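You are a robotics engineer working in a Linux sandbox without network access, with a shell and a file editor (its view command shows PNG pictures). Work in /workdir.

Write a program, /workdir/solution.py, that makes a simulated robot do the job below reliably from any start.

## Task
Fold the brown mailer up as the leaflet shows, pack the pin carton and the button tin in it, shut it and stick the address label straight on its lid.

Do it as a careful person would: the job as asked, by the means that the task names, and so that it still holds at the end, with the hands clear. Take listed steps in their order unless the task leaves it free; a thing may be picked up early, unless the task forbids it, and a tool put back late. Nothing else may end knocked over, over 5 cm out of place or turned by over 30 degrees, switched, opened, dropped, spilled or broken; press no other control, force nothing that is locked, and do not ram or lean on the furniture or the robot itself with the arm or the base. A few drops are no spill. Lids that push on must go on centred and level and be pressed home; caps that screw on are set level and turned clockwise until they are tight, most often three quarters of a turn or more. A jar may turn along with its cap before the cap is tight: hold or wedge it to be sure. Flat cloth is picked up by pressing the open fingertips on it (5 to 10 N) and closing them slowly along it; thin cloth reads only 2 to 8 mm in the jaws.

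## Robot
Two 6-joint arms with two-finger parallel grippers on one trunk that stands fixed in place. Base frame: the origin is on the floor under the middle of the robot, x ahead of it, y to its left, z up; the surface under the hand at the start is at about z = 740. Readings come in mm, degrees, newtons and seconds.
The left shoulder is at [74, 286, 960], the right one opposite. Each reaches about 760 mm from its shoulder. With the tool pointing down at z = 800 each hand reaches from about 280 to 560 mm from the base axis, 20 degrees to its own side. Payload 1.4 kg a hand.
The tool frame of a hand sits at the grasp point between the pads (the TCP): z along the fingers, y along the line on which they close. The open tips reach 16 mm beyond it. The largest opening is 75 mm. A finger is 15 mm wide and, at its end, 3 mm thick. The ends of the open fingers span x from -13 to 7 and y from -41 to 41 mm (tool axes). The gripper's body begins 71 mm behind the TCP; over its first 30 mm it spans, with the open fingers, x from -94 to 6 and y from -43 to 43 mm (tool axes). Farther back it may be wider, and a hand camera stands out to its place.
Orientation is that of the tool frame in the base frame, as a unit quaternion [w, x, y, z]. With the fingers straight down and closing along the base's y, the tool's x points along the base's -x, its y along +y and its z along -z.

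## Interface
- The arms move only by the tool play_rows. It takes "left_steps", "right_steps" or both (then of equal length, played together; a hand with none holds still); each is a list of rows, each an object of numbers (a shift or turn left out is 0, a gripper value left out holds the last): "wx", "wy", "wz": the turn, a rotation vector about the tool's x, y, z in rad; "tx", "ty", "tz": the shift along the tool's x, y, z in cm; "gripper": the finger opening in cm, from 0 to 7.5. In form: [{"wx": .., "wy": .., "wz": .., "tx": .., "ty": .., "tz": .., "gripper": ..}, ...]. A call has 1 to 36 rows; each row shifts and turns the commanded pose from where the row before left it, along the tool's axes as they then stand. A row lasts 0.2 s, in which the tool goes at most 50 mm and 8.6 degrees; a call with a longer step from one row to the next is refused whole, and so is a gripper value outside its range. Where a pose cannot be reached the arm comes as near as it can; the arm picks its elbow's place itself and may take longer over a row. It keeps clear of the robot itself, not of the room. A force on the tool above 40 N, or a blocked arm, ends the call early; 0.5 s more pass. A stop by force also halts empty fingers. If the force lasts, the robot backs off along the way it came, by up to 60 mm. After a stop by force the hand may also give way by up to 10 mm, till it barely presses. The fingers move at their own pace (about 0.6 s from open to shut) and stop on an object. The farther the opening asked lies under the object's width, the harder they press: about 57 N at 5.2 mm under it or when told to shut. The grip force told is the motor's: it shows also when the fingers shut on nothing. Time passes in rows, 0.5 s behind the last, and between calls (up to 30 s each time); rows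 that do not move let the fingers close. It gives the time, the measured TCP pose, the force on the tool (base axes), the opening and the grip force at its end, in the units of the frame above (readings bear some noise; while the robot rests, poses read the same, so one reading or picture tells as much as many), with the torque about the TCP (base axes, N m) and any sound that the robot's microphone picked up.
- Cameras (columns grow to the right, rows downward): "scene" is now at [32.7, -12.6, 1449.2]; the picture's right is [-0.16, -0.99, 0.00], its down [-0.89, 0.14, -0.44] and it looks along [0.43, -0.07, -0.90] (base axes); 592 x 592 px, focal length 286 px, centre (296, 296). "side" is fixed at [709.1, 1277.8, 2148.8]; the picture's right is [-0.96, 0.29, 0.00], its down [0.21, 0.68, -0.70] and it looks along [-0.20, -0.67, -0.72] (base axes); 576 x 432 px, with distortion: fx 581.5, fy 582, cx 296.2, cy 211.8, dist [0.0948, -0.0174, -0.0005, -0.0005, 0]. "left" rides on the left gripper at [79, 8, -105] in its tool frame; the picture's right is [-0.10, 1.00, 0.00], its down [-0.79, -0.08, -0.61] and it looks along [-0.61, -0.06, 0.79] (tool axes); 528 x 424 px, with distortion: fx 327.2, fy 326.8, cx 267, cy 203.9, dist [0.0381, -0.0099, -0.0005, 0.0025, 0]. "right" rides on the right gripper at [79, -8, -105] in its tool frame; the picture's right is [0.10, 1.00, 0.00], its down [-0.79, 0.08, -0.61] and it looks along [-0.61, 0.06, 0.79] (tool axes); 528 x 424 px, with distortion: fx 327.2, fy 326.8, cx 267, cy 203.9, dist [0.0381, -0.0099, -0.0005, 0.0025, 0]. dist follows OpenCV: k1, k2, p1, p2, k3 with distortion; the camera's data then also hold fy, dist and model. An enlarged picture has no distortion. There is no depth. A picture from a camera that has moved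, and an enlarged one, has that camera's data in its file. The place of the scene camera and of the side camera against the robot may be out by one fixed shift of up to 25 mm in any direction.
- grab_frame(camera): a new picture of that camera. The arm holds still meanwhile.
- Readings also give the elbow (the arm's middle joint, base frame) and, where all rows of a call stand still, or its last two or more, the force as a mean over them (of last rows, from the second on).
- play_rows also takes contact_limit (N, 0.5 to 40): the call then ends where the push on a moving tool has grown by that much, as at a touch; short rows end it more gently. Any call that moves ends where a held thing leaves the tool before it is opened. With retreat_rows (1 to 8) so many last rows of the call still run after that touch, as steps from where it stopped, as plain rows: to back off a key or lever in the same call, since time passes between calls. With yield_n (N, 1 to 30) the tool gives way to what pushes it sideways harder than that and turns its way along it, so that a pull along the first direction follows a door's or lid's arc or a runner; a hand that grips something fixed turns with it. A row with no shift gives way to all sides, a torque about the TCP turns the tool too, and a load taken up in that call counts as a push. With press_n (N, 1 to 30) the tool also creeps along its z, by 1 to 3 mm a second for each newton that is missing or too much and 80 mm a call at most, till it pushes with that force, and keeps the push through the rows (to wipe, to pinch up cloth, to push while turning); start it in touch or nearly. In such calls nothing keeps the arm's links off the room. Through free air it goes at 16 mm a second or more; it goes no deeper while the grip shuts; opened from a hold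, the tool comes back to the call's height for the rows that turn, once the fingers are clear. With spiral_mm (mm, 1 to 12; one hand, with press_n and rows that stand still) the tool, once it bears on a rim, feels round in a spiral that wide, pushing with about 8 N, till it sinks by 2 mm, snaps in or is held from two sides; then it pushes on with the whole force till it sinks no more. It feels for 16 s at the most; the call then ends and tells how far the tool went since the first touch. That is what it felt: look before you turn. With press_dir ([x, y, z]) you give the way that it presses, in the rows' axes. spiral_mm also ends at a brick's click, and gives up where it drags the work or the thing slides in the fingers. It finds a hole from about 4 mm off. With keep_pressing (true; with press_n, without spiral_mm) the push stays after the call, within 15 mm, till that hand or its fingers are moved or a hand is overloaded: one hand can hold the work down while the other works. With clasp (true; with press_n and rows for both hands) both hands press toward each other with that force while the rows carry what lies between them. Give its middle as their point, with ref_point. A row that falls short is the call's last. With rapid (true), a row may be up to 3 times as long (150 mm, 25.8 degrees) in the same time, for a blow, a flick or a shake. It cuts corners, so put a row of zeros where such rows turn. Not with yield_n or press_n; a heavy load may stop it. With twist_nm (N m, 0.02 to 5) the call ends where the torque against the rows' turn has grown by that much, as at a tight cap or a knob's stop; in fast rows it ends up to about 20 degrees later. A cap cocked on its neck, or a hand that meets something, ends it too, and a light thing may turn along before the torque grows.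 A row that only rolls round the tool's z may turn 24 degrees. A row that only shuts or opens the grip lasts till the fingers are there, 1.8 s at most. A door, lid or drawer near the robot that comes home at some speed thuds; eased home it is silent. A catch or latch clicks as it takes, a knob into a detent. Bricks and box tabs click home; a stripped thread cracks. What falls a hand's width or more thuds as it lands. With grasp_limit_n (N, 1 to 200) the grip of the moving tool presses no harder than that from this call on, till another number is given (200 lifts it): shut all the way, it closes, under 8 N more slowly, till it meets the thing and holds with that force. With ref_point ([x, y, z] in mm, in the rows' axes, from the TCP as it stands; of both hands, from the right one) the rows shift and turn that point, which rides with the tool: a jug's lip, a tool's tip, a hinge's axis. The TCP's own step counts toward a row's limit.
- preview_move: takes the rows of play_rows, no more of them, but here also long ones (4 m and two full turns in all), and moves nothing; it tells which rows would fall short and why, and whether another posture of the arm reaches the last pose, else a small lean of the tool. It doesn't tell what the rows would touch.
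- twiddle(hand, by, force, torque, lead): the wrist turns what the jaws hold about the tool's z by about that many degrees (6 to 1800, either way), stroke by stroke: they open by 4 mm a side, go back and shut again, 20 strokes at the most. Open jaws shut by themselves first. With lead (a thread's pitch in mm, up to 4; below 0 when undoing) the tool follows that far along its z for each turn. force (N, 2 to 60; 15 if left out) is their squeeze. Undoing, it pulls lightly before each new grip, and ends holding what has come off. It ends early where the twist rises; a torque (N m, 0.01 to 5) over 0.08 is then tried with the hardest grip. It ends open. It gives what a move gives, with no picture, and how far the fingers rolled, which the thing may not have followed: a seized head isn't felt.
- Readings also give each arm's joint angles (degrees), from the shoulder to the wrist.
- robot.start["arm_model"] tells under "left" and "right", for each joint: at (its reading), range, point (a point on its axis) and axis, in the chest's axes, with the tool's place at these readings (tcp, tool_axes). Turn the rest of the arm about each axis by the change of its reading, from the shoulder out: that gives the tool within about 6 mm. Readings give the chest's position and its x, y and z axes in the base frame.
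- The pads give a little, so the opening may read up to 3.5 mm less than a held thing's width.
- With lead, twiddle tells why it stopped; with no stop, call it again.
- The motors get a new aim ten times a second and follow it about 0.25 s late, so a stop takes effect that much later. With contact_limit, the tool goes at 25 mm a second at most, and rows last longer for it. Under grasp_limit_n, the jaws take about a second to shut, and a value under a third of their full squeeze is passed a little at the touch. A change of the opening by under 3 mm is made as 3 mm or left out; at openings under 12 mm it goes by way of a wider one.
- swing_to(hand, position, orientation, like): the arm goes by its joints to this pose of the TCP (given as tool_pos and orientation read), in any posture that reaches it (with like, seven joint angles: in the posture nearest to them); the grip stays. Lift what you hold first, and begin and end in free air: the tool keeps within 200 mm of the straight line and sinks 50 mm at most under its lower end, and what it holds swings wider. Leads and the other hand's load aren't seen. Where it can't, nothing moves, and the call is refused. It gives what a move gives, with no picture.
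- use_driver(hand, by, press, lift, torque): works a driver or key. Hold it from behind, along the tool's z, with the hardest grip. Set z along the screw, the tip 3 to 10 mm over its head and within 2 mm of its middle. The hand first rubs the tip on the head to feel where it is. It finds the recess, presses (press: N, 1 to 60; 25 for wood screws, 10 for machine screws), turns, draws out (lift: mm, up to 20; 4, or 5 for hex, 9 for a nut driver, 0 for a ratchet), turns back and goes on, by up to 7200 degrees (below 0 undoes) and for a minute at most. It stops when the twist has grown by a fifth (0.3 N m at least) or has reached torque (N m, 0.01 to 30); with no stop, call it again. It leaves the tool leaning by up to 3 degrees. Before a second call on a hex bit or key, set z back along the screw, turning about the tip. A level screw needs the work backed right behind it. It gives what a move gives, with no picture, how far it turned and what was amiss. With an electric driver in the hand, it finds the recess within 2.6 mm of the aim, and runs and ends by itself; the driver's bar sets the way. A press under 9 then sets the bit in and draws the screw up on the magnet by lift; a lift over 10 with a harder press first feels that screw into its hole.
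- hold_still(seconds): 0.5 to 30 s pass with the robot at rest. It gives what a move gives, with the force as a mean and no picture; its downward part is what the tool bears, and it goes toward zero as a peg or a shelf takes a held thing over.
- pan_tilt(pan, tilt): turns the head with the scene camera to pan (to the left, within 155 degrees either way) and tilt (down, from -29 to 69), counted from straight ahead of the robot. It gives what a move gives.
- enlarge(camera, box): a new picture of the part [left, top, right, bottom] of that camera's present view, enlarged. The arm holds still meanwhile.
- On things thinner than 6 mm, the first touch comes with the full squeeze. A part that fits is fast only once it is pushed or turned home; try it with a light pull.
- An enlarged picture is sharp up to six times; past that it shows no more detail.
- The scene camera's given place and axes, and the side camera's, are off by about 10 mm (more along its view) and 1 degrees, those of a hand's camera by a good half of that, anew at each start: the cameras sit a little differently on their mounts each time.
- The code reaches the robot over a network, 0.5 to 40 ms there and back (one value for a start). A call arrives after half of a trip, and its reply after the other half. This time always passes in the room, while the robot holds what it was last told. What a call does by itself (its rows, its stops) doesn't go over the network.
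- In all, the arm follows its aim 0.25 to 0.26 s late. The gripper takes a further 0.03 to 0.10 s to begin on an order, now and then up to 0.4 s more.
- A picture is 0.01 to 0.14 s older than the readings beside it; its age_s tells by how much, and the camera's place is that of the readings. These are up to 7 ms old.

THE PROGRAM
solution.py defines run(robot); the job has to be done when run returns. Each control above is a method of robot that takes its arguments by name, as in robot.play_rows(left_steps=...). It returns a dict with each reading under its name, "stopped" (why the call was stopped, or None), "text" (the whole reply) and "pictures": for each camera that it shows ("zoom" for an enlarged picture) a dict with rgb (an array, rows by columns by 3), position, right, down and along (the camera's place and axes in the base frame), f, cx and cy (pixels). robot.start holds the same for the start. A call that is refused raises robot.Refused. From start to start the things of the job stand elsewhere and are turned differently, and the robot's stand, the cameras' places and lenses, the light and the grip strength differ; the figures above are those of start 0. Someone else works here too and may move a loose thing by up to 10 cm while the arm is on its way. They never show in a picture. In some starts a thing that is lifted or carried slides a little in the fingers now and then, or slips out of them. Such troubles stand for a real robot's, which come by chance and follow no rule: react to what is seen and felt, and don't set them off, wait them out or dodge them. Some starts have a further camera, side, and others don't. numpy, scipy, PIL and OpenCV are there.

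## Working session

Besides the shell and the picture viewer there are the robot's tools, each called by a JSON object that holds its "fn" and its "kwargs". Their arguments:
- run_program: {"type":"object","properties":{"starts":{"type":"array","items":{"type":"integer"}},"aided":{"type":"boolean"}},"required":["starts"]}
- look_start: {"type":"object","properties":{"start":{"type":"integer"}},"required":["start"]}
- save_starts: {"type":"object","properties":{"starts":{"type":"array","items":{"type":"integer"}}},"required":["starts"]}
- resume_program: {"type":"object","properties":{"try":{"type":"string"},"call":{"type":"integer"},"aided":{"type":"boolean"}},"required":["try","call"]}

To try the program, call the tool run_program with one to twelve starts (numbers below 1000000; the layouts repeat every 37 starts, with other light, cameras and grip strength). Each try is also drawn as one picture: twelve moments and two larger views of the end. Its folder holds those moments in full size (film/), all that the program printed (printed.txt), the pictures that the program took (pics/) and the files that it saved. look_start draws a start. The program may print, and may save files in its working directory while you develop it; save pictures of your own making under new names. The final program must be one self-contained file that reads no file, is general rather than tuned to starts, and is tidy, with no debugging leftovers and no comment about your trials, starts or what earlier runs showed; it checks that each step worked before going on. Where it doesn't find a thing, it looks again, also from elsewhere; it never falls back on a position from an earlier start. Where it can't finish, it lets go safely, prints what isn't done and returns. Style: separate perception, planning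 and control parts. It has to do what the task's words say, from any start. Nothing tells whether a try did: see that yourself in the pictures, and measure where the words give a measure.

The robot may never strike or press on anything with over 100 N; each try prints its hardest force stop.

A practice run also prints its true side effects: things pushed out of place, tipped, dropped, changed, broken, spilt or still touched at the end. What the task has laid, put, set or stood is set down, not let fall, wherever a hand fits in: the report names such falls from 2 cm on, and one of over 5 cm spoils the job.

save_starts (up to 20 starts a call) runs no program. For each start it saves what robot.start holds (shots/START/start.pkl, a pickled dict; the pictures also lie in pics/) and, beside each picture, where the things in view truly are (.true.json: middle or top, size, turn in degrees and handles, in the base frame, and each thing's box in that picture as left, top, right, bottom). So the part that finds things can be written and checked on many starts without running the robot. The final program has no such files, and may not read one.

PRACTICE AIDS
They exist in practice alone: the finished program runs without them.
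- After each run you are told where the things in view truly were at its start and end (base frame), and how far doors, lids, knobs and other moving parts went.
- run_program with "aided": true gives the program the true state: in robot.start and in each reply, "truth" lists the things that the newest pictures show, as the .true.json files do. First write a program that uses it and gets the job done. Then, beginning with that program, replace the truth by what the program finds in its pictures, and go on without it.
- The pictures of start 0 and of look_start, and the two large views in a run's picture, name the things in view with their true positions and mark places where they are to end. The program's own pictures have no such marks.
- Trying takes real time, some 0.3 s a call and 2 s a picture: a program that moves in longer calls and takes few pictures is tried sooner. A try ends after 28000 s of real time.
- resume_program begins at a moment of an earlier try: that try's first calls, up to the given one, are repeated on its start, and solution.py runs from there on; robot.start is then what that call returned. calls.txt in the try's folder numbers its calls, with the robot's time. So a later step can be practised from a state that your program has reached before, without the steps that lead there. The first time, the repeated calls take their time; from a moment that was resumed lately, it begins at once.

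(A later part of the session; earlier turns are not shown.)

```bash
cd /workdir && sed -n 331,600p src/e_strokes.py; cat src/b_model.py
```

```text
def roll_overs(mailer, letter):
    """Ways to roll a raised side over the ears and to press it home, while the other hand keeps the front upright.

    The leading fingertip rides on the inner wall; the trailing one comes to lie outside the outer wall.
    """
    holds, mailer = wall_holds(mailer, mailer.but(front=91)), mailer.but(front=91)
    side, (outer, top, inner) = 1 if letter == "R" else -1, side_panels(letter)[:3]
    now, curl = mailer[outer], mailer[top] + mailer[inner]

    def riding(upright, curled, roll, off=CARD / 2, out=190):
        more = max(0, curled - curl)
        bend = min(90, mailer[top] + 0.7 * more)
        shape = mailer.but(**{outer: upright, top: bend, inner: curl + more - bend})
        x, _, z = apply(shape.folded(inner), [side * out, 0, -off]) * [side, 1, 1]
        opening = (4 - (x - 93.3) * sind(upright) + z * cosd(upright)) / sind(upright + roll)
        return x, z, roll, np.clip(opening, 45, 70), shape

    def scooping(upright, radius, roll, off):
        _, x, z = over_flap(upright, radius) + over_flap(upright - 90, off) + over_flap(180 - roll, 75)
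        return 93.3 + x, z, roll, 75, mailer.but(**{outer: upright})

    if curl < 78:
        way = [riding(now, 0, 40, 40, 225), riding(now, 0, 40, 18), riding(now + 8, curl + 22, 40),
               riding(75, curl + 22, 40), riding(90, curl + 28, 38), riding(90, max(80, curl + 28), 33)]
    else:
        roll = np.clip(90 - now, 30, 55)
        way = [scooping(now, 115, roll, 8), scooping(now, 36, roll, 7), scooping(72, 46, 38, 1), scooping(90, 44, 38, 2)]
    way.append(riding(90, max(115, curl + 10), 20, out=196))
    way += [(x, z, 0, opening, mailer.but(**{outer: 90, top: 90, inner: angle}))
            for x, z, opening, angle in ((62, 26, 35, 52), (63, 8, 33, 66))]
    home, strokes = mailer.but(**{outer: 90, top: 90, inner: 90}), []
    for pitch in (26, 34, 42):
        def at(x, z, roll, opening, shape=home, press=0, **options):
            R = attitude(90, pitch, side * roll)
            tip = lowest_corner(pitch, side * opening / 2)
            return Step(tool_at(np.array([side * x, -4, z]), R, tip), opening, force=-press * EZ, foot=tip, shape=shape,
                        **options)
        work = [at(*way[0]), at(*way[1], exact=True)] + [at(*row, pace=8) for row in way[2:-1]] + [at(*way[-1], pace=8, wait=3)]
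        work.append(at(86.9, 12, 0, 6, pace=5, wait=0.2))
        for snug in (8, 8.5, 7.5):  # sliding down the double wall draws the tabs into their slots
            work += [at(81.9, 12, 0, 16, wait=0.2), at(81.9, 16, 0, 16), at(89.9 - snug / 2, 16, 0, snug, wait=0.2),
                     at(89.9 - snug / 2, 14, 0, snug, press=27, pace=8), at(89.9 - snug / 2, 6, 0, snug)]
        leave = [at(79.9, 10, 0, 20, wait=0.2), at(58, 16, 0, 60), at(52, 85, 0, 75)]
        strokes.append(Stroke(work, leave, [side * 85, 0, 0], side_panels(letter)))
    return roomy(strokes, mailer), holds


def astride_lid(shape, side, pitch, spot, opening, back=0, **options):
    """A step in which the fingers lie astride the lid's side; spot is between their tips, against the right wing's crease."""
    R = turn(EX, -90) @ attitude(90 + 90 * side, pitch)
    point = (np.array(spot) + 82.3 * EX) * [side, 1, 1] - back * R[:, 2]
    return Step(shape.folded("lid") @ tool_at(point, R, TIP - 5 * EX), opening, shape=shape, **options)


def wing_folds(mailer, letter):
    """Ways to lay a wing flat on the lid: one fingertip leads it round, the other stays behind the lid, and they shut."""
    name, side = "wing" + letter, 1 if letter == "R" else -1
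    over, flat, kept = (mailer.but(**{name: angle}) for angle in (120, 171, 103))
    strokes = []
    for pitch, y in product((58, 64, 70, 76), (149, 157)):
        def at(shape, off=0, back=0, **options):
            angle, early = shape[name], np.interp(shape[name], [60, 130], [1, 0])
            _, x, z = over_flap(angle, 24 + 11 * early) + over_flap(angle - 90, off + CARD / 2) - max(0, 4 * cosd(angle)) * EZ
            behind = max(np.interp(angle, [100, 125], [13, CARD / 2]) + off / 3, 14 - z)
            return astride_lid(shape, side, pitch, (x, y + 18 * early, (z - behind) / 2), z + behind, back, **options)
        work = [at(mailer, 18, 60), at(mailer, 18, exact=True), at(mailer, pace=5)]
        work += [at(shape, pace=5, force=shape.folded(name)[:3, 2] * np.interp(shape[name], [50, 120, 140], [4.2, 1.8, 0]))
                 for shape in mailer.towards(over, 6) + over.towards(flat, 2)]
        work.append(at(flat, wait=6)._replace(opening=0))
        leave = [at(shape, pace=8) for shape in flat.towards(kept, 4)] + [at(kept, 8), at(kept, 12, 60)]
        strokes.append(Stroke(work, leave, (), [name, "lid"]))
    return roomy(strokes, mailer, 1)


def lid_grips(mailer, letter):
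    """Ways to hold the upright lid, and by it the mailer, at one side; if the wing is in the way, ways to hold a wall."""
    name, side, strokes = "wing" + letter, 1 if letter == "R" else -1, []
    if mailer[name] > 45:
        return wall_holds(mailer, mailer)
    ahead = 49 * sind(max(0, mailer[name]))
    for pitch, y in product((50, 58, 66), (150, 165)):
        def at(opening, back=0, **options):
            share = min(opening, 1)
            return astride_lid(mailer, side, pitch, (-20, y, share * ahead / 2), opening + share * ahead, back, **options)
        strokes.append(Stroke([at(36, 95), at(36, exact=True), at(0, wait=0.4)], [at(30, wait=0.4), at(30, 95)], (), [name, "lid"]))
    return roomy(strokes, mailer)


def tuck_folds(mailer, top):
    """Ways to push the tuck flap over while the other hand keeps the lid upright."""
    firm = 5.5 if mailer["tuck"] < 15 else 2.5
    strokes = [stroke for x in (-45, 45) for stroke in pushes(mailer, "tuck", top, (x, 37), 7, firm=firm)]
    return strokes, lid_grips(mailer, "L") + lid_grips(mailer, "R")


def tuck_ins(mailer):
    """Ways to lower the lid astride its front crease; the leading fingertip guides the tuck flap behind the front wall.

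    The trailing fingertip first loads the lid's spring, so that the lid does not give way when the flap is bent.
    """
    lid, tuck, strokes = mailer["lid"], mailer["tuck"], []
    for heading, pitch, slant in product((0, 180), (10, 25, 40, 50), (8, 18)):
        def step(shape, spot, finger, opening, roll=0, pace=5, **options):
            tip = lowest_corner(pitch, -finger * cosd(heading) * opening / 2)
            R = turn(EX, roll) @ attitude(heading, pitch)
            return Step(tool_at(spot + 10 * cosd(heading) * EX, R, tip), opening, pace, foot=tip, shape=shape, **options)

        def lowering(lid, tuck=tuck, out=199, off=0, up=0, roll=0, push=0, **options):
            shape = mailer.but(lid=lid, tuck=tuck)
            spot = apply(shape.folded("lid"), [0, out, -CARD / 2 - off]) + up * EZ
            return step(shape, spot, -1, 75, roll, 7, force=push * shape.folded("lid")[:3, 2], **options)

        def guiding(lid, tuck, radius, **options):
            shape, roll = mailer.but(lid=lid, tuck=tuck), np.interp(tuck, [60, 100], [0, slant])
            spot = apply(shape.folded("tuck"), [0, 216.6 + radius, -CARD / 2])
            force = shape.folded("tuck")[:3, 2] * (tuck - mailer["tuck"]) / 18 + shape.folded("lid")[:3, 2] * 2
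            opening = min(75, (radius * sind(tuck) + CARD) / cosd(lid - roll))
            return step(shape, spot, 1, opening, roll, 4, force=force, **options)._replace(foot=TIP)
        work = [lowering(lid, off=8, up=60), lowering(lid, off=8, exact=True)]
        work += [lowering(angle, push=1.3) for angle in np.linspace(lid, 52, 4)]
        work += [guiding(54, angle, 38) for angle in np.linspace(tuck, 104, 4)]
        work += [guiding(55, 112, 35, wait=0.6), guiding(63, 112, 30), guiding(71, 110, 23, wait=0.6)]
        work += [lowering(71, 104, 186, roll=slant / 2, push=1.5, wait=0.4), lowering(91, 88, 194, push=3),
                 lowering(91, 88, 194, push=8, wait=4)]
        leave = [lowering(91, 88, 194), lowering(91, 88, 194, up=70)]
        strokes.append(Stroke(work, leave, [0, -30, 0], ["lid", "tuck"], slant / 2))
    return roomy(strokes, mailer), rim_presses(mailer)


def lid_presses(mailer):
    """Ways to press the lid home."""
    shut, strokes = mailer.but(lid=91, tuck=89), []
    for heading, pitch in product(range(0, 360, 30), (10, 25)):
        def at(shape, up=0, **options):
            spot = apply(shape.folded("lid"), [0, 200, -CARD / 2]) + up * EZ
            return Step(tool_at(spot, attitude(heading, pitch), lowest_corner(pitch)), 0, 6, shape=shape, **options)
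        work = [at(mailer, 60), at(mailer, 10)] + [at(shape) for shape in mailer.towards(shut, 3)]
        strokes.append(Stroke(work + [at(shut, force=-14 * EZ, wait=8)], [at(shut), at(shut, 70)], [0, -34, 0], ["lid"]))
    return roomy(strokes, mailer)


ITEM_PITCHES = (27, 31, 35)  # slants at which the hand fits between the mailer's front and its lid


def item_grip(pitch, heading=0):
    """Tool frame, against an item's middle, in which the fingers lie against its long sides."""
    return tool_at(np.array([-5 * cosd(heading), 0, -4.5]), attitude(heading, pitch), lowest_corner(pitch))


def item_load(name, grip):
    """The lower corners of a held item, against the tool."""
    return apply(inverse(grip), rectangle(*ITEMS[name]) - ITEM_HEIGHT / 2 * EZ)


def item_picks(mailer, item, pitch, squeeze):
    """Ways to pick an item up by its long sides."""
    strokes, T = [], inverse(mailer.base) @ item.T
    for heading in (0, 180):
        def at(up, opening, **options):
            return Step(frame(up * EZ) @ T @ item_grip(pitch, heading), opening, squeeze=squeeze, **options)
        work = [at(60, 75), at(24, 75, exact=True), at(0, 75, pace=6, wait=0.2), at(0, 0, wait=1.6)]
        strokes.append(Stroke(work, [at(22, 0, pace=6)]))
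    return strokes


def item_drops(mailer, name, grip, squeeze, x, floor=0):
    """Ways to set a held item down lengthwise in the mailer, on a floor of that height."""
    strokes, width = [], ITEMS[name][1]
    for yaw in (90, -90):
        def at(up, opening=0, aside=0, **options):
            spot = [x - aside * np.sign(x), 2.5 - max(0, up - 70) / 2, CARD / 2 + ITEM_HEIGHT / 2 + floor + up]
            return Step(frame(spot, turn(EZ, yaw)) @ grip, opening or width, squeeze=squeeze, **options)
        work = [at(95), at(66, exact=True), at(10, pace=8), at(-1, pace=3)]
        strokes.append(Stroke(work, [at(0, width + 7, 1, wait=0.6), at(24, width + 7, 1, pace=6), at(95, width + 7, 8)], [x, 0, 0],
                              side_panels("R" if x > 0 else "L")))
    return roomy(strokes, mailer)


def item_slides(mailer, item, shift):
    """Ways to slide an item over the table under two fingertips."""
    strokes, T = [], inverse(mailer.base)
    for heading, pitch in product(range(0, 360, 30), (7, 25, 42)):
        def at(share, up, press=0, pull=0, pace=8):
            tip, force = lowest_corner(pitch), press * (pull * unit(shift) - EZ)
            pose = tool_at(item.T[:3, 3] + share * shift + (ITEM_HEIGHT / 2 + up) * EZ, attitude(heading, pitch), tip)
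            return Step(T @ pose, 24, pace, force=T[:3, :3] @ force, foot=tip)
        work = [at(0, 50), at(0, 8)._replace(exact=True), at(0, 0, 4, pace=3), at(0, 0, 4, 0.5), at(1, 0, 4, 0.5), at(1, 0, 4)]
        strokes.append(Stroke(work, [at(1, 0), at(1, 50)]))
    return strokes


LABEL_FREE = 73  # how far the label stands out of the fingers
LABEL_GRIPS = list(product((0, -15, 15, -30, 30, -45, 45), (1, -1)))  # degrees off the label's length, and which finger is on top


def label_grip(along, up, dip, swing, flip):
    """Tool frame, against the flat label, that holds its near end dipping towards the far end."""
    return tool_at(np.array([18 * sind(swing), along, up]), turn(EX, -dip) @ turn(EZ, swing) @ np.c_[flip * EX, -flip * EZ, EY])


def peeled(length, dip, *grip):
    """Tool frame at which so much of the label is off what it sticks to."""
    return label_grip(LABEL[1] / 2 - LABEL_FREE + length * (1 - cosd(dip)), length * sind(dip), dip, *grip)


def label_picks(mailer, label, grip):
    """Ways to take the label by the end that stands out of its feeder, and to peel it off."""
    strokes, T = [], inverse(mailer.base) @ label
    for dip in (20, 32, 44, 54, 62):
        def at(length, opening, back=0, **options):
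            return Step(T @ peeled(length, dip, *grip) @ frame(-back * EZ), opening, **options)
        work = [at(0, 30, 45), at(0, 30, 18, exact=True), at(0, 30, pace=5, exact=True), at(0, 0, wait=1.2)]
        strokes.append(Stroke(work, [at(length, 0, pace=4) for length in (80, 110)], merit=-abs(dip - 35) / 2))
    return strokes


def label_seat(mailer):
    """Frame of the label on the lid, as on the leaflet."""
    return mailer.folded("lid") @ frame([20, 165.5, -CARD / 2], turn(EX, 180))


def label_lays(mailer, grip):
    """Ways to roll the label onto the lid from its far end on."""
    strokes = []
    for dip in (24, 32, 40):
        def at(pose, opening=0, shift=(0, 0, 0), **options):
            return Step(label_seat(mailer) @ frame(shift) @ pose @ frame(-grip[1] * opening / 2 * EY), opening, **options)
        first = label_grip(LABEL[1] / 2 - LABEL_FREE * cosd(dip + 6), LABEL_FREE * sind(dip + 6), dip, *grip)
        work = [at(first, shift=40 * EZ), at(first, shift=7 * EZ, exact=True), at(first, pace=2)]
        work += [at(peeled(length, dip, *grip), pace=4) for length in (60, 35, 14)]
        leave = [at(peeled(14, dip, *grip), 14, (0, -back, up), pace=pace, wait=wait)
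                 for back, up, pace, wait in ((0, 0, 2, 0.8), (24, 0, 2, 0), (50, 30, 8, 0))]
        strokes.append(Stroke(work, leave, (), ["lid"], -dip / 2 - abs(grip[0]) / 2))
    return strokes


def squaring(mailer, label):
    """The move that brings the far edge of a label that is held over the lid level, and square above its place."""
    seat, end = mailer.base @ label_seat(mailer), LABEL[1] / 2 * EY
    shift = (apply(seat, end) - apply(label, end)) * [1, 1, 0]
    return twist_about(apply(label, end), np.r_[np.cross(label[:3, 0], seat[:3, 0]), shift])


def label_dabs(mailer, spots):
    """Ways to press the label on at some spots, one after the other."""
    strokes = []
    for heading, pitch in product(range(0, 360, 20), (15, 30, 45)):
        def at(spot, up, **options):
            pose = tool_at(apply(label_seat(mailer), [*spot, up]), attitude(heading, pitch), lowest_corner(pitch))
            return Step(pose, 0, 6, **options)
        work = [at(spots[0], 50)]
        for spot in spots:
            work += [at(spot, 8), at(spot, 0), at(spot, 0, force=-7 * EZ, wait=0.2), at(spot, 0), at(spot, 8)]
        strokes.append(Stroke(work[:-2], work[-2:] + [at(spots[-1], 50)], (), ["lid"]))
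    return strokes


# =========================================================================== the things of the job

TABLE = 740.0
TABLE_FRICTION = 0.62
CARD = 2.8
CREASE_SPRING = 0.0115  # N mm for each degree and each mm of a crease's length
ITEM_HEIGHT = 17.0
ITEMS = {"pin carton": (90, 52), "button tin": (80, 50)}
LABEL = (60, 85)
FEEDER_HEIGHT = 75.0


def mirrored(half):
    return half + [(-x, y) for x, y in reversed(half)]


def blank_panels():
    """The flat blank, x to its right and y to its back: name -> (parent, point on the crease, outward, outline)."""
    panels = {
        "base": (None, (0, 0), (0, 1), mirrored([(93.3, -54), (93.3, 54)])),
        "front": ("base", (0, -54), (0, -1),
                  mirrored([(3, -101), (8, -104), (11, -111.6), (89.9, -111.6), (89.9, -54)])),
        "back": ("base", (0, 54), (0, 1), mirrored([(89.9, 54), (89.9, 112)])),
        "lid": ("back", (0, 112), (0, 1), mirrored([(82.3, 112), (82.3, 216.6)])),
        "tuck": ("lid", (0, 216.6), (0, 1),
                 mirrored([(77.5, 216.6), (77.5, 247), (75.7, 256), (70.5, 263.5), (63, 267.5), (55, 268.7)])),
    }
    ear = [(89.9, 57.6), (137, 57.6), (140.3, 61), (140.3, 95), (115, 108.7), (89.9, 110.2)]
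    for letter, s in (("R", 1), ("L", -1)):
        sided = {
            "outer": ("base", (93.3, 0), [(93.3, -55.6), (151.2, -55.6), (151.2, 55.6), (93.3, 55.6)]),
            "top": ("outer" + letter, (151.2, 0), [(151.2, -51.5), (158.1, -51.3), (158.1, 51.3), (151.2, 51.5)]),
            "inner": ("top" + letter, (158.1, 0), [(158.1, -51.3), (215.2, -49), (215.2, 49), (158.1, 51.3)]),
            "back_ear": ("back", (89.9, 83), ear),
            "front_ear": ("front", (89.9, -83), [(x, -y) for x, y in reversed(ear)]),
            "wing": ("lid", (82.3, 164), [(82.3, 115.5), (92, 117.1), (100, 121.1), (108, 127.3), (118, 138.6),
                                          (131.4, 158), (131.4, 193.3), (82.3, 210.6)]),
        }
        for name, (parent, (x, y), outline) in sided.items():
            panels[name + letter] = (parent, (s * x, y), (s, 0), [(s * a, b) for a, b in outline][::s])
    return {name: (parent, np.r_[point, 0.0], np.r_[outward, 0.0], np.c_[outline, np.zeros(len(outline))])
            for name, (parent, point, outward, outline) in panels.items()}


PANELS = blank_panels()
HULLS = {name: outline[cv2.convexHull(outline[:, :2].astype(np.float32), returnPoints=False).ravel()]
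         for name, (_, _, _, outline) in PANELS.items()}
BOUNDS = np.stack([np.pad(bounds(hull), ((12 - len(hull), 0), (0, 0)), "edge") for hull in HULLS.values()], 1)


def among(names):
    """For each panel, whether it is one of the names."""
    return np.array([name in names for name in PANELS])


def hanging_on(name):
    """A panel and all that turn with it."""
    return [name] + [each for child in PANELS if PANELS[child][0] == name for each in hanging_on(child)]


def crease_length(name):
    _, _, outward, outline = PANELS[name]
    return np.ptp(outline @ np.cross(outward, EZ))


def side_panels(letter):
    return [name + letter for name in ("outer", "top", "inner", "front_ear", "back_ear")]


def side_at_home(letter):
    """The folds that a side fixes once its tabs are in their slots."""
    return dict(zip(side_panels(letter), (90, 82, 98, 90, 90)), front=90, back=90)


class Mailer:
    """Where the mailer lies (x, y, yaw) and how far each crease is folded (degrees).

    Beside the creases, heel is how far the base is tipped to its right, and rear how far to its back.
    """

    def __init__(self, place, **folds):
        self.place = np.array(place, float)
        self.folds = {**dict.fromkeys([*PANELS, "heel", "rear"], 0.0), **folds}
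        self.base = level_frame(self.place, TABLE + CARD / 2)
        self.known = {"base": about(93.3 * np.sign(self["heel"]) * EX, EY, self["heel"]) @ about(54 * EY, -EX, self["rear"])}

    def __getitem__(self, name):
        return self.folds[name]

    def but(self, place=None, **folds):
        return Mailer(self.place if place is None else place, **{**self.folds, **folds})

    def towards(self, other, count):
        """Shapes that lead in equal steps to another one."""
        return [self.but(**{name: self[name] + (other[name] - self[name]) * (i + 1) / count for name in self.folds})
                for i in range(count)]

    def offset(self, other):
        """How far at most the base's corners lie from those of another mailer."""
        return norm(apply(self.base, HULLS["base"]) - apply(other.base, HULLS["base"])).max()

    def slope(self, name):
        """Degrees between a panel and the table."""
        return np.degrees(np.arccos(np.clip(self.folded(name)[2, 2], -1, 1)))

    def folded(self, name):
        """Frame that takes a panel's points from the flat blank to where they are against the base."""
        if name not in self.known:
            parent, point, outward, _ = PANELS[name]
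            self.known[name] = self.folded(parent) @ about(point, [outward[1], -outward[0], 0], self[name])
        return self.known[name]

    def crease(self, name):
        """Frame on a panel's crease, against the base: x along it, y where the panel lies unfolded, z inward."""
        parent, point, outward, _ = PANELS[name]
        return self.folded(parent) @ frame(point, np.c_[[outward[1], -outward[0], 0], outward, EZ])

    @cached_property
    def frames(self):
        return np.array([self.folded(name) for name in PANELS])

    @cached_property
    def planes(self):
        return np.einsum("kpi,pij->kpj", BOUNDS, np.linalg.inv(self.frames))

    @cached_property
    def own_corners(self):
        return np.vstack([apply(self.folded(name), hull) for name, hull in HULLS.items()])

    @property
    def corners(self):
        return apply(self.base, self.own_corners)

    @cached_property
    def flat(self):
        """For each panel, whether it lies on the table."""
        return np.array([abs(hull @ T[2, :3] + T[2, 3]).max() < 8 for T, hull in zip(self.frames, HULLS.values())])

    def distances(self, points):
        """For each panel, how far points that are given against the base lie from it."""
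        return outside(self.planes, CARD, points)

    def distance(self, points):
        return self.distances(apply(inverse(self.base), points)).min(0)

    def side_is_home(self, letter):
        return self["outer" + letter] > 80 and self["top" + letter] + self["inner" + letter] > 168

    def holds(self, item):
        corners = apply(inverse(self.base) @ item.T, item.outline)
        return (np.abs(corners) < [90, 58, 45]).all()


class World:
    """What is known of the table and of the things on it."""

    def __init__(self):
        self.mailer = self.label = None
        self.things = {"leaflet": Prism(frame([800, 0, 890]), rectangle(340, 900), 300)}
        self.edge = np.array([1, 0, -330.0])

    def on_table(self, points):
        """How far points lie behind the table's near edge."""
        return points[..., :2] @ self.edge[:2] + self.edge[2]
```

```bash
cd /workdir && cat dev/off.py && cat dev/lib.py && cat dev/h.py && ls /tmp/*.pkl; cat dev/tr.sh; cat dev/ed.py
```

```text
exec(open('/workdir/dev/lib.py').read())
class Fake:
    def __init__(s,st): s.start=st
class FM(Motion):
    rows=0
    def play(s,tracks,carrying=False,**o):
        for a,t in tracks.items():
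            a.aim=np.array(t[-1][0]); a.q=a.aim.copy()
            if t[-1][1] is not None: a.opening=s.asked[a.hand]=t[-1][1]
            if o.get('grasp_limit_n') in (6,12) and a.opening==0: a.opening=51
        s.rows+=len(t)+3; return True
Lookout.look=lambda s,*a,**k:s.watch()
def _fi(s,n): s.hands.go(s.arms[0],s.planner.looks_down(s.arms[0],s.world.things[n].T[:3,3],(240,290))[0])
def _fl(s): s.hands.go(s.arms[1],s.planner.looks_down(s.arms[1],s.world.label[:3,3],(240,290))[0])
Lookout.find_item,Lookout.find_label=_fi,_fl
Hands.mailer_stays=lambda s,a:True
Lookout.still_at=lambda s,*a:True
Lookout.grip_on=lambda s,a,n,g:g
def _li(s,a,g): s.on=True; return a.pose@inverse(peeled(0,0,*g))
Lookout.label_in=_li
Lookout.label_on_lid=lambda s:np.eye(4) if getattr(s,'on',0) else None
OUT=[]; _pf=Hands.perform
def perform(s,plan,*a,**k):
    r=_pf(s,plan,*a,**k); OUT.append(plan.arm.hand[0]); m=s.world.mailer
    if plan.hold and 'front' in plan.hold.touches: s.world.mailer=m.but(front=min(m['front'],90))
    return r
Hands.perform=perform
class Off(Job):
    def __init__(s,i):
        Job.__init__(s,Fake(shot(i))); s.motion.__class__=FM; s.world.__dict__.update(offline(i)[0].__dict__); OUT.clear(); s.out=OUT
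        for a in s.arms: s.hands.park(a)
    def slide(s,r):
        Job.slide(s,r); p=s.mailer.place; s.out.append(f'({p[0]:.0f},{p[1]:.0f},{wrap(p[2]):.0f})')
def go(i):
    j=Off(i); t=time.process_time()
    try:
        for n,f in (('',j.lay_out),('W',j.raise_walls),('E',j.turn_ears),('B',lambda:setattr(j.world,'mailer',j.mailer.but(back=92))),('S',lambda:[j.close_side(c) for c in 'LR']),('P',lambda:[j.pack('button tin',34,12),j.pack('pin carton',-32,6)]),
                ('Wi',lambda:[j.fold_tuck(),j.fold_wings()]),('T',j.shut_lid),('L',j.stick_label)):
            j.out.append(' '+n+':'); f()
    except Exception as e:
        j.out.append(' FAIL '+repr(e)); pickle.dump((j.mailer.place,j.mailer.folds,[a.aim for a in j.arms]),open(f'/tmp/fail{i}.pkl','wb'))
        if not isinstance(e,Trouble): import traceback; traceback.print_exc()
    print(i,''.join(j.out),f'sim {j.motion.rows*.2:.0f} cpu {time.process_time()-t:.0f}',flush=True)
if __name__=='__main__':
    from multiprocessing import Pool
    Pool(2).map(go,[int(a) for a in sys.argv[1:]] or range(37),1)
import sys,pickle,re,glob,json,time
for _f in sorted(glob.glob('/workdir/src/*.py')): exec(compile(open(_f).read(),_f,'exec'))
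np.set_printoptions(suppress=True,linewidth=200,precision=1,legacy="1.25")
def layout(i):
    o={}
    for f in glob.glob(f'/workdir/shots/{i}/pics/*.true.json'):
        d=json.load(open(f)); d=d if isinstance(d,list) else d.get('things',d)
        for t in d: o[t['name']]=t
    return o
def shot(i): return pickle.load(open(f'/workdir/shots/{i}/start.pkl','rb'))
def offline(i,edge=300,leaf=760):
    st=shot(i);tr=layout(i);W=World()
    for n in ('pin carton','button tin'):
        if n in tr: t=tr[n]; W.things[n]=Prism(level_frame([*t['centre'][:2],t['yaw']],748.5),rectangle(*t['size'][:2]),17)
    if 'address label' in tr: t=tr['address label']; W.things['feeder']=Prism(level_frame([*t['centre'][:2],t['yaw']],777.5)@frame([0,28,0]),rectangle(120,143),75)
    W.things['leaflet']=Prism(frame([leaf+30,30,880]),rectangle(60,420),280)
    W.edge=np.array([1,0,-float(edge)]); b=tr['brown mailer']; W.mailer=Mailer([*b['centre'][:2],b['yaw']])
    return W,Planner(W,[Arm(st,h) for h in HANDS])
def settle_plan(W,P,ways,say=True):
    for k in range(8):
        t=time.time();s,h=ways(W.mailer);p=P.here(s,h)
        if p:
            if say: print(' ok',p.arm.hand,p.stroke.poses[0][:3,2],p.stroke.poses[0][:3,3],W.mailer.place,'hold' if p.hold else '',p.hold.poses[2][:3,3] if p.hold else '',round(time.time()-t,1))
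            return p
        p,pl=P.shift(s,h)
        if say: print('   drag',p.arm.hand,pl,'lift' if (pl==W.mailer.place).all() else 'press' if p.stroke.work[-1].force is not None else 'grip',round(time.time()-t,1))
        W.mailer=(p.stroke.leave[-1].shape or W.mailer).but(pl)
    raise Trouble('drags')
def selfcheck(st,m):
    out=[]
    for s,p in zip(st.steps,Arm.hand_balls(st.poses,st.openings)):
        R=Arm.RADII[:len(p)]; sh=s.shape or m
        d=sh.distances(p)-R; d[among(st.touches)|sh.flat,:34]=999; a,b=np.unravel_index(d.argmin(),d.shape)
        out.append(f"{d.min():.0f}:{list(PANELS)[a]}/{b}")
    return ' '.join(out)
def reachmap(P,S,arm=1,rs=range(300,640,40),step=15):
    a=P.arms[arm]; print('yaw-bearing ',' '.join(f'{y:4d}' for y in range(-180,180,step)))
    for r in rs:
        b=-30*a.side; pl=np.array([[a.shoulder[0]+r*cosd(b),a.shoulder[1]+r*sind(b),y+b] for y in range(-180,180,step)])
        sl=np.max([P.slack(a,st,level_frame(pl,741.4)) for st in S],0); print(f'{r:11d} ',' '.join(f'{s:4.0f}' if s>2.5 else '   .' for s in sl))
def load_ck(run,n):
    import io,zlib,base64
    class U(pickle.Unpickler):
        def persistent_load(s,k): return globals().get(k)
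    g={}; exec(open(f'/workdir/runs/{run}/ck{n}.txt').read(),g)
    return U(io.BytesIO(zlib.decompress(base64.b64decode(g['STATE'])))).load()[0]
def placemap(P,S,H=None,xs=(380,440,500,560),ys=(-80,0,80),step=20,margin=0):
    th=P.world.things; P.world.things={}; e=P.world.edge; P.world.edge=np.array([1,0,-320.])
    print('     yaw ',' '.join(f'{y:4d}' for y in range(-180,180,step)))
    for x in xs:
        for y in ys:
            out=[]
            for yaw in range(-180,180,step):
                p=P.choose(S,H,level_frame([[x,y,yaw]],741.4),margin)[1]
                out.append('   '+(p.arm.hand[0] if p else '.'))
            print(f'{x:4d} {y:4d}',' '.join(out))
    P.world.things=th; P.world.edge=e
def chk(P,S,H=None): p=P.here(S,H); print(len(S),H and len(H),P.here(S) is not None,p and (p.arm.hand,p.stroke.poses[2][:3,2]),p and p.hold and p.hold.poses[2][:3,2:].T.ravel()); return p
def pairs(P,S,H):
    b=P.world.mailer.base
    def fit(X): return [(a,s,P.try_stroke(a,s,b,0)) for a in P.arms for s in X if P.slack(a,s,b[None])[0]>2.5 and P.try_stroke(a,s,b,0) is not None]
    out=[]
    for (a,s,B),(h,t,O) in product(fit(S),fit(H)):
        if a is not h:
            D=norm(B[:,:,None]-O[len(t.work)-1])-Arm.RADII[:,None]-Arm.RADII
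            out.append((D.min().round(),np.unravel_index(D.argmin(),D.shape),a.hand,s.poses[2][:3,2],t.poses[2][:3,2:].T.ravel()))
    for o in sorted(out,key=lambda o:-o[0])[:4]: print(o)
def pm(P,S,H=None,xs=(400,440,480),ys=(-60,0,60),tag=''):
    W=P.world; print(tag,len(S),H and len(H)); th,e=W.things,W.edge; W.things=World().things; W.things['leaflet']=W.things['leaflet'].at(frame([1300,0,890])); W.edge=np.array([1,0,-320.])
    for x in xs:
        print(x,' | '.join(''.join((lambda p:(p.arm.hand[0] if p else '.'))(P.choose(S,H,level_frame([[x,y,yaw]],741.4),4)[1]).translate(str.maketrans('lr.','LR_') if yaw==-90 else {}) for yaw in range(-170,0,10)) for y in ys))
    W.things,W.edge=th,e
def load_views(path):
    d=pickle.load(open(path if path[0]=='/' else f'/workdir/runs/{path}.pkl','rb')); V=[]
    for e in d['views']:
        v=View({**e['p'],'rgb':cv2.imdecode(e['png'],1)},e['T'],[np.pad(b,((0,60-len(b)),(0,0)),'edge') for b in e['balls']],e['balance']); v.tag=e['tag']; V.append(v)
    return V,d
def draw(v,m=None,w=None,text='',polys=()):
    im=np.clip(v.colours*1.2,0,255).astype('u1')[...,::-1].copy(); im[v.free==0,0]=160; k=(w or im.shape[1])/im.shape[1]; im=cv2.resize(im,None,fx=k,fy=k,interpolation=cv2.INTER_AREA if k<1 else cv2.INTER_CUBIC)
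    if m is not None:
        E=visible_edges(v,panel_frames(m))
        for p_,b in zip(E.pixels,E.bare): cv2.circle(im,tuple((((p_+.5)*k-.5)*8).astype(int)),6,(0,0,255) if b else (255,255,0),-1,cv2.LINE_AA,3)
    for P in polys: cv2.polylines(im,[(((v.project(P)+.5)*k-.5)*8).astype('i4')],True,(0,255,255),1,cv2.LINE_AA,3)
    cv2.putText(im,text or getattr(v,'tag',''),(3,14),0,.5,(0,255,255),1); return im
def sheet(ims,cols,out='/tmp/m.png'):
    H=max(i.shape[0] for i in ims); W=max(i.shape[1] for i in ims); M=np.zeros((-(-len(ims)//cols)*H,cols*W,3),'u1')
    for k,i in enumerate(ims): M[k//cols*H:,k%cols*W:][:i.shape[0],:i.shape[1]]=i
    cv2.imwrite(out,M)
def offline(i):
    st=shot(i);tr=layout(i);W=World(); A=[Arm(st,h) for h in HANDS]; V=[]; b=tr['brown mailer']; W.mailer=m=Mailer([*b['centre'][:2],b['yaw']])
    for c,p in st['pictures'].items():
        if c in HANDS: continue
        v=View(p,camera_frame(p),[a.balls(a.q,75)[0] for a in A])
        for a in A: v.cover(np.linspace(*linkage(a.q,a.side)[1][1:3],5),np.full(5,75.)); v.cover(a.balls(a.q,75)[0,52:57],np.full(5,70.))
        m2,sh=locate([v],m,60,0); v.T=m.base@inverse(m2.base)@v.T; V.append(v)
    W.edge=find_table_edge(V[:1]); W.things['leaflet']=find_leaflet(V)
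    for n in ('pin carton','button tin'):
        if n in tr: t=tr[n]; W.things[n]=Prism(level_frame([*t['centre'][:2],t['yaw']],748.5),rectangle(*t['size'][:2]),17)
    if 'address label' in tr: t=tr['address label']; W.label=level_frame([*t['centre'][:2],t['yaw']],815); W.things['feeder']=Prism(W.label@frame([0,28,-37.5]),rectangle(120,143),75)
    return W,Planner(W,A)
def topview(W,ms=(),text=''):
    im=np.zeros((200,300,3),'u1'); f=lambda P:(np.c_[(675-P[:,1])/4.5,(930-P[:,0])/4.5]*8).astype('i4')
    im[:int((930+W.edge[2])/4.5)]=(40,70,40)
    for n,s in W.things.items():
        if s: cv2.fillPoly(im,[f(apply(s.T,s.outline-(110*EZ if n=='leaflet' else 0)))],(200,200,200),8,3)
    for m,c in zip(ms,[(60,120,190),(0,255,255),(255,255,0),(255,0,255)]*9):
        for n in PANELS: cv2.polylines(im,[f(apply(m.base@m.folded(n),HULLS[n]))],True,c,1,8,3)
    cv2.putText(im,text,(3,14),0,.5,(0,255,255),1); return im
class Log:
    def __init__(s,run):
        s.dir=glob.glob(f'/workdir/runs/{run}*')[0]; s.__dict__.update(pickle.load(open(s.dir+'/log.pkl','rb'))); s.files=sorted(glob.glob(s.dir+'/pics/*zoom.png'),key=lambda f:int(f.split('/')[-1].split('_')[0]))
    def view(s,i):
        e=s.views[i]; v=View({**e['p'],'rgb':cv2.imread(f"{s.dir}/v{e['k']}.jpg")[...,::-1]},e['T'],[np.pad(b,((0,60-len(b)),(0,0)),'edge') for b in e['balls']],e['balance']); v.tag=str(i); return v
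    def m(s,k,w='true'): p,f=s.looks[k][w]; return Mailer(p,**f)

# ---- dev harness
import pickle,time,re,base64,zlib,io
np.set_printoptions(suppress=True,linewidth=200,precision=1,legacy="1.25")
NM={'front wall':'front','back wall':'back','lid':'lid','tuck flap':'tuck'}
for a,b in (('left','L'),('right','R')):
    NM.update({a+' outer wall':'outer'+b,a+' wall top':'top'+b,a+' inner wall':'inner'+b,a+' back ear':'back_ear'+b,a+' front ear':'front_ear'+b,a+' lid wing':'wing'+b})
def sh(f): return ' '.join(f"{k.replace('front_ear','fe').replace('back_ear','be').replace('outer','o').replace('inner','i').replace('top','t').replace('wing','w')}={v:.0f}" for k,v in f.items() if abs(v)>1.5)
class Spy:
    def __init__(s,r): s.r=r; s.start=r.start; s.n=0; s.zooms=0; s.tr={}; s.ang={}; s.note(r.start); s.ims=[]; s.cams={}; s.t=0
    def note(s,r):
        s.seen={}; s.t=r.get('time_s',getattr(s,'t',0))
        for t in r.get('truth',[]):
            s.tr[t['name']]=t
            if t['name'][13:] in NM: s.seen[NM[t['name'][13:]]]=t['now']
        s.ang.update(s.seen)
    def __getattr__(s,k):
        def f(**kw):
            s.n+=1; s.zooms+=k=="enlarge"; r=getattr(s.r,k)(**kw); s.note(r)
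            if k=='play_rows':
                ex=[l for l in r['text'].split('\n') if l and not re.match(r'(left_|right_|time_s|chest|head|left joints|right joints|truth|stops so far)',l)]
                if ex: say('   !',s.n,str(ex)[:130])
            return r
        return f
    def mailer(s):
        b=s.tr['brown mailer']; return Mailer([*b['centre'][:2],b['yaw']],**s.ang)
    def pic(s,tag,cams=('scene','side'),c=None,rad=200):
        c=apply(JOBS[0].mailer.base,[0,20,50]) if c is None else c
        for cam in cams:
            if cam in HANDS: im=s.grab_frame(camera=cam)['pictures'][cam]['rgb']
            else:
                if cam not in s.cams:
                    try: s.cams[cam]=s.grab_frame(camera=cam)['pictures'][cam]
                    except Exception: s.cams[cam]=None
                p=s.cams[cam]
                if p is None: continue
                d=c-p['position'];z=d@p['along'];u=d@p['right']/z*p['f']+p['cx'];v=d@p['down']/z*p['f']+p['cy'];w=rad/z*p['f']
                im=s.enlarge(camera=cam,box=[int(u-w),int(v-w*.75),int(u+w),int(v+w*.75)])['pictures']['zoom']['rgb']
            im=cv2.cvtColor(im,cv2.COLOR_RGB2BGR);h=im.shape[0];k=min(h,int(im.shape[1]*.75));im=cv2.resize(im[(h-k)//2:(h+k)//2],(400,300),interpolation=cv2.INTER_AREA)
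            cv2.putText(im,tag,(3,14),0,.5,(0,255,255),1);s.ims.append(im)
    def done(s):
        if s.ims:
            n=min(4,len(s.ims))
            ims=s.ims+[0*s.ims[0]]*(-len(s.ims)%n);cv2.imwrite('m.png',np.vstack([np.hstack(ims[i:i+n]) for i in range(0,len(ims),n)]))
class P_(pickle.Pickler):
    def persistent_id(s,o):
        if isinstance(o,Spy): return 'spy'
        if isinstance(o,type) and globals().get(o.__name__) is o and o.__module__==__name__: return o.__name__
class U_(pickle.Unpickler):
    def persistent_load(s,k): return s.spy if k=='spy' else globals()[k]
SUM=[]; QLOG=[]
QUIET=False
def say(*a): QUIET or print(*a); print(*a,file=TR,flush=True); SUM.append(' '.join(map(str,a)))
STATE=None; VERBOSE=False; PICS=None
def stepwise(mo,spy):
    f=Motion.follow
    def follow(self,arm,steps,base,**kw):
        if not VERBOSE or len(steps)>30: return f(self,arm,steps,base,**kw)
        for st in steps:
            old=dict(spy.ang); ok=f(self,arm,[st],base,**kw); r=self.reply; m=spy.mailer(); iB=inverse(m.base)
            print(f"    {spy.n} {arm.hand[0]} tip={apply(iB@arm.pose,TIP).round()} e={(iB[:3,:3]@(apply(arm.pose,TIP)-apply(arm.aimed,TIP))).round()} F={(iB[:3,:3]@r[arm.hand+'_ft_force']).round()} w={arm.opening:.0f}/{r[arm.hand+'_finger_force']:.0f} B={apply(inverse(base),m.base[:3,3])[:2].round()},{wrap(m.place[2]-bearing(base[:3,0])):.0f},{spy.tr['brown mailer']['tilt']}",sh({k:v for k,v in spy.seen.items() if abs(v-old.get(k,0))>1}))
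            if PICS and len(steps)>3: spy.pic(str(spy.n),PICS,rad=150)
            if not ok: return False
        return True
    Motion.follow=follow
_rd=Motion.read; TR=open('trace.txt','w'); OLD={}
def _read(s,r):
    before=[a.q.copy() for a in s.arms]; op=[a.opening for a in s.arms]; _rd(s,r); spy=SPY[0]; j=JOBS[0]
    if j.mailer is None or j.world.label is None: return
    m=tm() if spy.tr else j.mailer; iB=inverse(m.base); o=f'{spy.n} t={spy.t:.0f}'
    for a,q,w in zip(s.arms,before,op):
        if abs(a.q-q).max()>.004 or abs(a.opening-w)>1:
            o+=f" {a.hand[0]} tip={apply(iB@a.pose,TIP).round()} e={(iB[:3,:3]@(apply(a.pose,TIP)-apply(a.aimed,TIP))).round()} F={(iB[:3,:3]@r[a.hand+'_ft_force']).round()} w={a.opening:.0f}"
    if spy.tr: o+=f" B={m.place.round()},{spy.tr['brown mailer']['tilt']} "+' '.join(sh({k:99}).replace('99',f'{v:.0f}') for k,v in spy.seen.items() if abs(v-OLD.get(k,0))>1.5); OLD.update({k:v for k,v in spy.seen.items() if abs(v-OLD.get(k,0))>1.5})
    lb=spy.tr.get('address label')
    if lb and OLD.get('lb',lb['centre']+[lb['yaw']])!=lb['centre']+[lb['yaw']]: T=iB@true('address label'); o+=f" LB={T[:3,3].round()},{bearing(T[:3,0]):.0f},{lb['tilt']}"
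    if lb: OLD['lb']=lb['centre']+[lb['yaw']]
    print(re.sub(r'\.(?=[ \]])','',re.sub(' +',' ',o)).replace('[ ','['),r['stopped'] or '',file=TR,flush=True)
Motion.read=_read
VLOG=[]; LOOKS=[]; SPY=[]; JOBS=[]
_vi=View.__init__
def _vinit(s,picture,T,balls=(),balance=None):
    s.k=len(VLOG); cv2.imwrite(f'v{s.k}.jpg',picture['rgb'][...,::-1],[cv2.IMWRITE_JPEG_QUALITY,96,cv2.IMWRITE_JPEG_SAMPLING_FACTOR,cv2.IMWRITE_JPEG_SAMPLING_FACTOR_444])
    VLOG.append(dict(k=s.k,n=SPY[0].n,p={k:v for k,v in picture.items() if k!='rgb'},T=T,balls=balls,balance=balance)); _vi(s,picture,T,balls,balance)
View.__init__=_vinit
def dump(): pickle.dump(dict(views=VLOG,looks=LOOKS,fits=FITS),open('log.pkl','wb'))
def save(s):
    spy=SPY[0]; b=io.BytesIO(); r=s.motion.reply; s.motion.reply={k:v for k,v in r.items() if k!='pictures'}
    P_(b).dump((s.__dict__,spy.n,spy.tr,spy.ang)); open(f'ck{spy.n}.txt','w').write('STATE='+repr(base64.b64encode(zlib.compress(b.getvalue())))+'\n')
_sl=Job.slide
def _slide(s,r): say('  slide to',r[-1].round()); _sl(s,r)
Job.slide=_slide
_pf=Hands.perform
def perform(s,plan,*a,**k):
    T=plan.stroke.poses[0]; print(file=TR,end='\n',*(f"  do {plan.arm.hand[0]} z={T[:3,2].round(1)} at={T[:3,3].round()} n={len(plan.stroke.steps)}",'hold '+str(plan.hold.poses[2][:3,3].round()) if plan.hold else ''))
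    return _pf(s,plan,*a,**k)
Hands.perform=perform
TRUST=True
def hook(j):
    spy=SPY[0]; look=Lookout.look; cal=Lookout.calibrate; fi=Lookout.find_item; fl=Lookout.find_label
    def true(n):
        t=spy.tr[n]; return j.D@level_frame([*t['centre'][:2],t['yaw']],t['centre'][2])
    def tm():
        T=true('brown mailer'); m=spy.mailer().but([*T[:2,3],bearing(T[:3,0])]); tl=spy.tr['brown mailer']['tilt']
        if tl>3 and m['back']<60: m=m.but(rear=tl); m=m.but(m.place-np.r_[m.base[:2,:2]@m.folded('base')[:2,3],0])
        return m
    j_=dict(last=None)
    def calibrate_(s):
        cal(s)
        if spy.tr: j.D=j.mailer.base@inverse(spy.mailer().base); say('cal',j.mailer.place,spy.mailer().place,round(spy.t))
        save(j)
    def look_(s,*a,**k):
        n0=len(VLOG); pred=j.mailer; del QLOG[:]
        if not TRUST: globals()['track']=lambda views,l,m:(m,1)
        look(s,*a,**k); est=j.mailer; t=tm() if spy.tr else est; last=getattr(j,'last',pred)
        LOOKS.append(dict(views=list(range(n0,len(VLOG))),n=spy.n,things={k:(v.T,v.outline,v.thickness) for k,v in j.world.things.items()},tilt=spy.tr['brown mailer']['tilt'] if spy.tr else 0,**{k:(m.place,m.folds) for k,m in dict(pred=pred,est=est,true=t,last=last).items()}))
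        if not TRUST: j.world.mailer=t
        j.last=j.mailer
        err=sh({k:est[k]-t[k] for k in t.folds if abs(est[k]-t[k])>(7 if 'ear' in k else 4)})+(' P'+str(est.place-t.place) if norm((est.place-t.place)[:2])>2.5 or abs(wrap(est.place[2]-t.place[2]))>1 else '')
        say(f"#{spy.n} t={spy.t:.0f}",t.place.round() if gap(t.base,last.base)[0]>3 else '',sh({k:v+1e-3*0 for k,v in t.folds.items() if abs(v-last[k])>2.5}),'TILT' if LOOKS[-1]['tilt']>3 else '','ERR '+err if TRUST and err else '',QLOG if len(QLOG)>1 or QLOG[0]<.8 else ''); save(j); dump()
    def cmp(n,T):
        if n in spy.tr: d=inverse(true(n))@T; say('   ',n,'err',d[:2,3],round(wrap(bearing(d[:3,0]),180),1),'at',true(n)[:3,3].round())
    def fi_(s,n,*a,**k): fi(s,n,*a,**k); cmp(n,j.world.things[n].T)
    def fl_(s): fl(s); cmp('address label',j.world.label)
    Lookout.look,Lookout.calibrate,Lookout.find_item,Lookout.find_label=look_,calibrate_,fi_,fl_
    globals().update(true=true,tm=tm)
STATES={}; run0=run
def tell(*a): print(*a,file=TR,flush=True)
_tk=track
def track(*a): m,q=_tk(*a); QLOG.append(round(q,2)); return m,q
_dp=displaced
def displaced(v,m):
    r=_dp(v,m); t=tm() if SPY[0].tr else r
    if r is not m or t.offset(m)>6: say('   glance',v[0].k,'moved',round(r.offset(m)),'true',round(t.offset(m)),'left',round(t.offset(r)))
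    return r
_ft=fit_thing; FITS=[]
def fit_thing(v,n,T,s):
    R,q=_ft(v,n,T,s); d=inverse(T)@R; k='address label' if n=='label' else n; e=''
    FITS.append(dict(views=[x.k for x in v],Ts=[x.T for x in v],name=n,T=T,s=s,true=true(k) if k in SPY[0].tr else None))
    if k in SPY[0].tr: E=inverse(true(k))@R; e=f"err {E[:3,3]} {wrap(bearing(E[:3,0]),180):.1f} tilt {SPY[0].tr[k]['tilt']}"
    say('   fit',n,v[0].k,'d',d[:3,3],np.degrees(rotvec(d)),f'q={q:.2f}',e); return R,q
_ti=Trouble.__init__
def _tinit(s,*a): Exception.__init__(s,*a); print('TROUBLE',SPY[0].n,*a); tell('TROUBLE',*a)
Trouble.__init__=_tinit
def whole(job,spy,first=0,last=99):
    st=dict(list(job.steps().items())[first:last]); J=Job
    class Fake:
        def __getattr__(s,k): globals()['Job']=J; return getattr(job,k)
        def steps(s): globals()['Job']=J; return st
    globals()['Job']=lambda r:Fake(); run0(spy.r)
    if spy.tr: m=spy.mailer(); iB=inverse(tm().base); print('END',sh(m.folds),*[f"{n[-6:]} {(iB@true(n))[:3,3].round()} {bearing((iB@true(n))[:3,0]):.0f}" for n in ('address label',*ITEMS)])
def run(robot):
    global STATE; t=robot.start['time_s']; STATE=STATES[min(STATES,key=lambda k:abs(k-t))] if t>1 else None
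    spy=Spy(robot); SPY.append(spy); job=Job.__new__(Job) if STATE else Job(spy); hook(job); JOBS.append(job); t0=time.time(); stepwise(None,spy)
    if STATE:
        u=U_(io.BytesIO(zlib.decompress(base64.b64decode(STATE)))); u.spy=spy
        d,spy.n,tr,ang=u.load(); job.__dict__.update(d); spy.tr={**tr,**spy.tr}; spy.ang={**ang,**spy.ang}
    try: main(job,spy)
    except Exception:
        import traceback; print(traceback.format_exc()[-400:] if 'Trouble' not in traceback.format_exc()[-100:] else traceback.format_exc()[-80:])
    dump(); spy.done(); print('real',round(time.time()-t0),'cpu',round(time.process_time()))
/tmp/cal.pkl
/tmp/fail0.pkl
/tmp/fail1.pkl
/tmp/fail10.pkl
/tmp/fail11.pkl
/tmp/fail12.pkl
/tmp/fail13.pkl
/tmp/fail14.pkl
/tmp/fail17.pkl
/tmp/fail2.pkl
/tmp/fail20.pkl
/tmp/fail21.pkl
/tmp/fail23.pkl
/tmp/fail24.pkl
/tmp/fail25.pkl
/tmp/fail26.pkl
/tmp/fail27.pkl
/tmp/fail3.pkl
/tmp/fail33.pkl
/tmp/fail35.pkl
/tmp/fail36.pkl
/tmp/fail6.pkl
/tmp/fail7.pkl
/tmp/fail8.pkl
/tmp/fail9.pkl
/tmp/ims.pkl
/tmp/sight1.pkl
/tmp/sight28.pkl
/tmp/sight9.pkl
#!/bin/bash
awk -v a=$2 -v b=$3 '{n=$1+0; if(n>0)c=n} c>=a && c<=b' /workdir/runs/$1/trace.txt | grep -v '^[0-9]* t=[0-9]* B=[^a-z]*$' | cut -c1-190
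def edit(p,*pairs):
    import glob
    p=p if '/' in p else glob.glob('/workdir/src/'+p+'*')[0]
    s=open(p).read()
    for x in pairs:
        if len(x)==2:
            assert x[0] in s,(p,x[0]); s=s.replace(*x)
        else:
            a=s.index(x[0]); b=s.index(x[1],a) if x[1] else len(s); s=s[:a]+x[2]+s[b:]
    open(p,'w').write(s)
```

```bash
cd /workdir && ls runs | tail -14 && cat runs/122_start13/printed.txt | tail -8; grep -E '^#|TROUBLE|slide' runs/122_start13/trace.txt | cut -c1-170 | tail -22; echo; grep -E '^#|TROUBLE|slide' runs/122_start7/trace.txt | cut -c1-170 | tail -12
```

```text
121_start20
121_start6
122_start10
122_start11
122_start12
122_start13
122_start14
122_start15
122_start28
122_start29
122_start3
122_start5
122_start7
122_start9
TROUBLE 316 there is no room on the table for folding the back wall
TROUBLE 322 there is no room on the table for folding the back wall
Stopped: there is no room on the table for folding the back wall. Not done: raising the front and back walls, turning the ears in, closing the left side, closing the right side, packing the button tin, packing the pin carton, folding the tuck flap, folding the wings, shutting the lid, sticking the label on, seeing that the lid stays shut.
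END front=79 back=78 wR=33 wL=24  label [ 84. 264.  74.] 48 carton [-180. -232.    7.] 51 on tin [-248. -144.    7.] 29
real 959 cpu 83
#89 t=181     [0.69, 0.81]
  slide to [ 330.   80. -100.]
#107 t=228 [333.  87. -97.]    
  slide to [310. 140. -70.]
#125 t=273 [315. 135. -73.]    
#149 t=344 [312. 136. -75.] back=8   
#171 t=411 [316. 135. -73.] back=38   
#191 t=474  front=6   
#211 t=536  front=25   
#230 t=599  front=52   
#247 t=647 [308. 138. -73.] front=79   
#265 t=698  back=44 wL=24   
  slide to [ 330.  140. -150.]
#282 t=740 [ 331.  136. -139.]    
  slide to [ 330.  140. -160.]
#297 t=774  front=79   
#316 t=836 [ 357.  114. -149.] front=79 back=78 wR=33   
TROUBLE there is no room on the table for folding the back wall
#322 t=848  front=79 wR=33   
TROUBLE there is no room on the table for folding the back wall

#739 t=1902  front=90 feR=83 oL=90 tL=82 iL=98 beL=90 feL=90 wL=4   
  slide to [470. 200. 280.]
#755 t=1936 [469. 201. -80.]    
#783 t=1992  oR=44   
#820 t=2082 [466. 206. -80.] oR=90 tR=82 iR=97 feR=90   
#885 t=2240     
  slide to [430.   0. 270.]
#902 t=2288 [432.   3. -89.]    
#925 t=2343 [427.   1. -90.] tuck=66   
TROUBLE there is no room on the table for folding the wings
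#931 t=2366     
TROUBLE there is no room on the table for folding the wings
```

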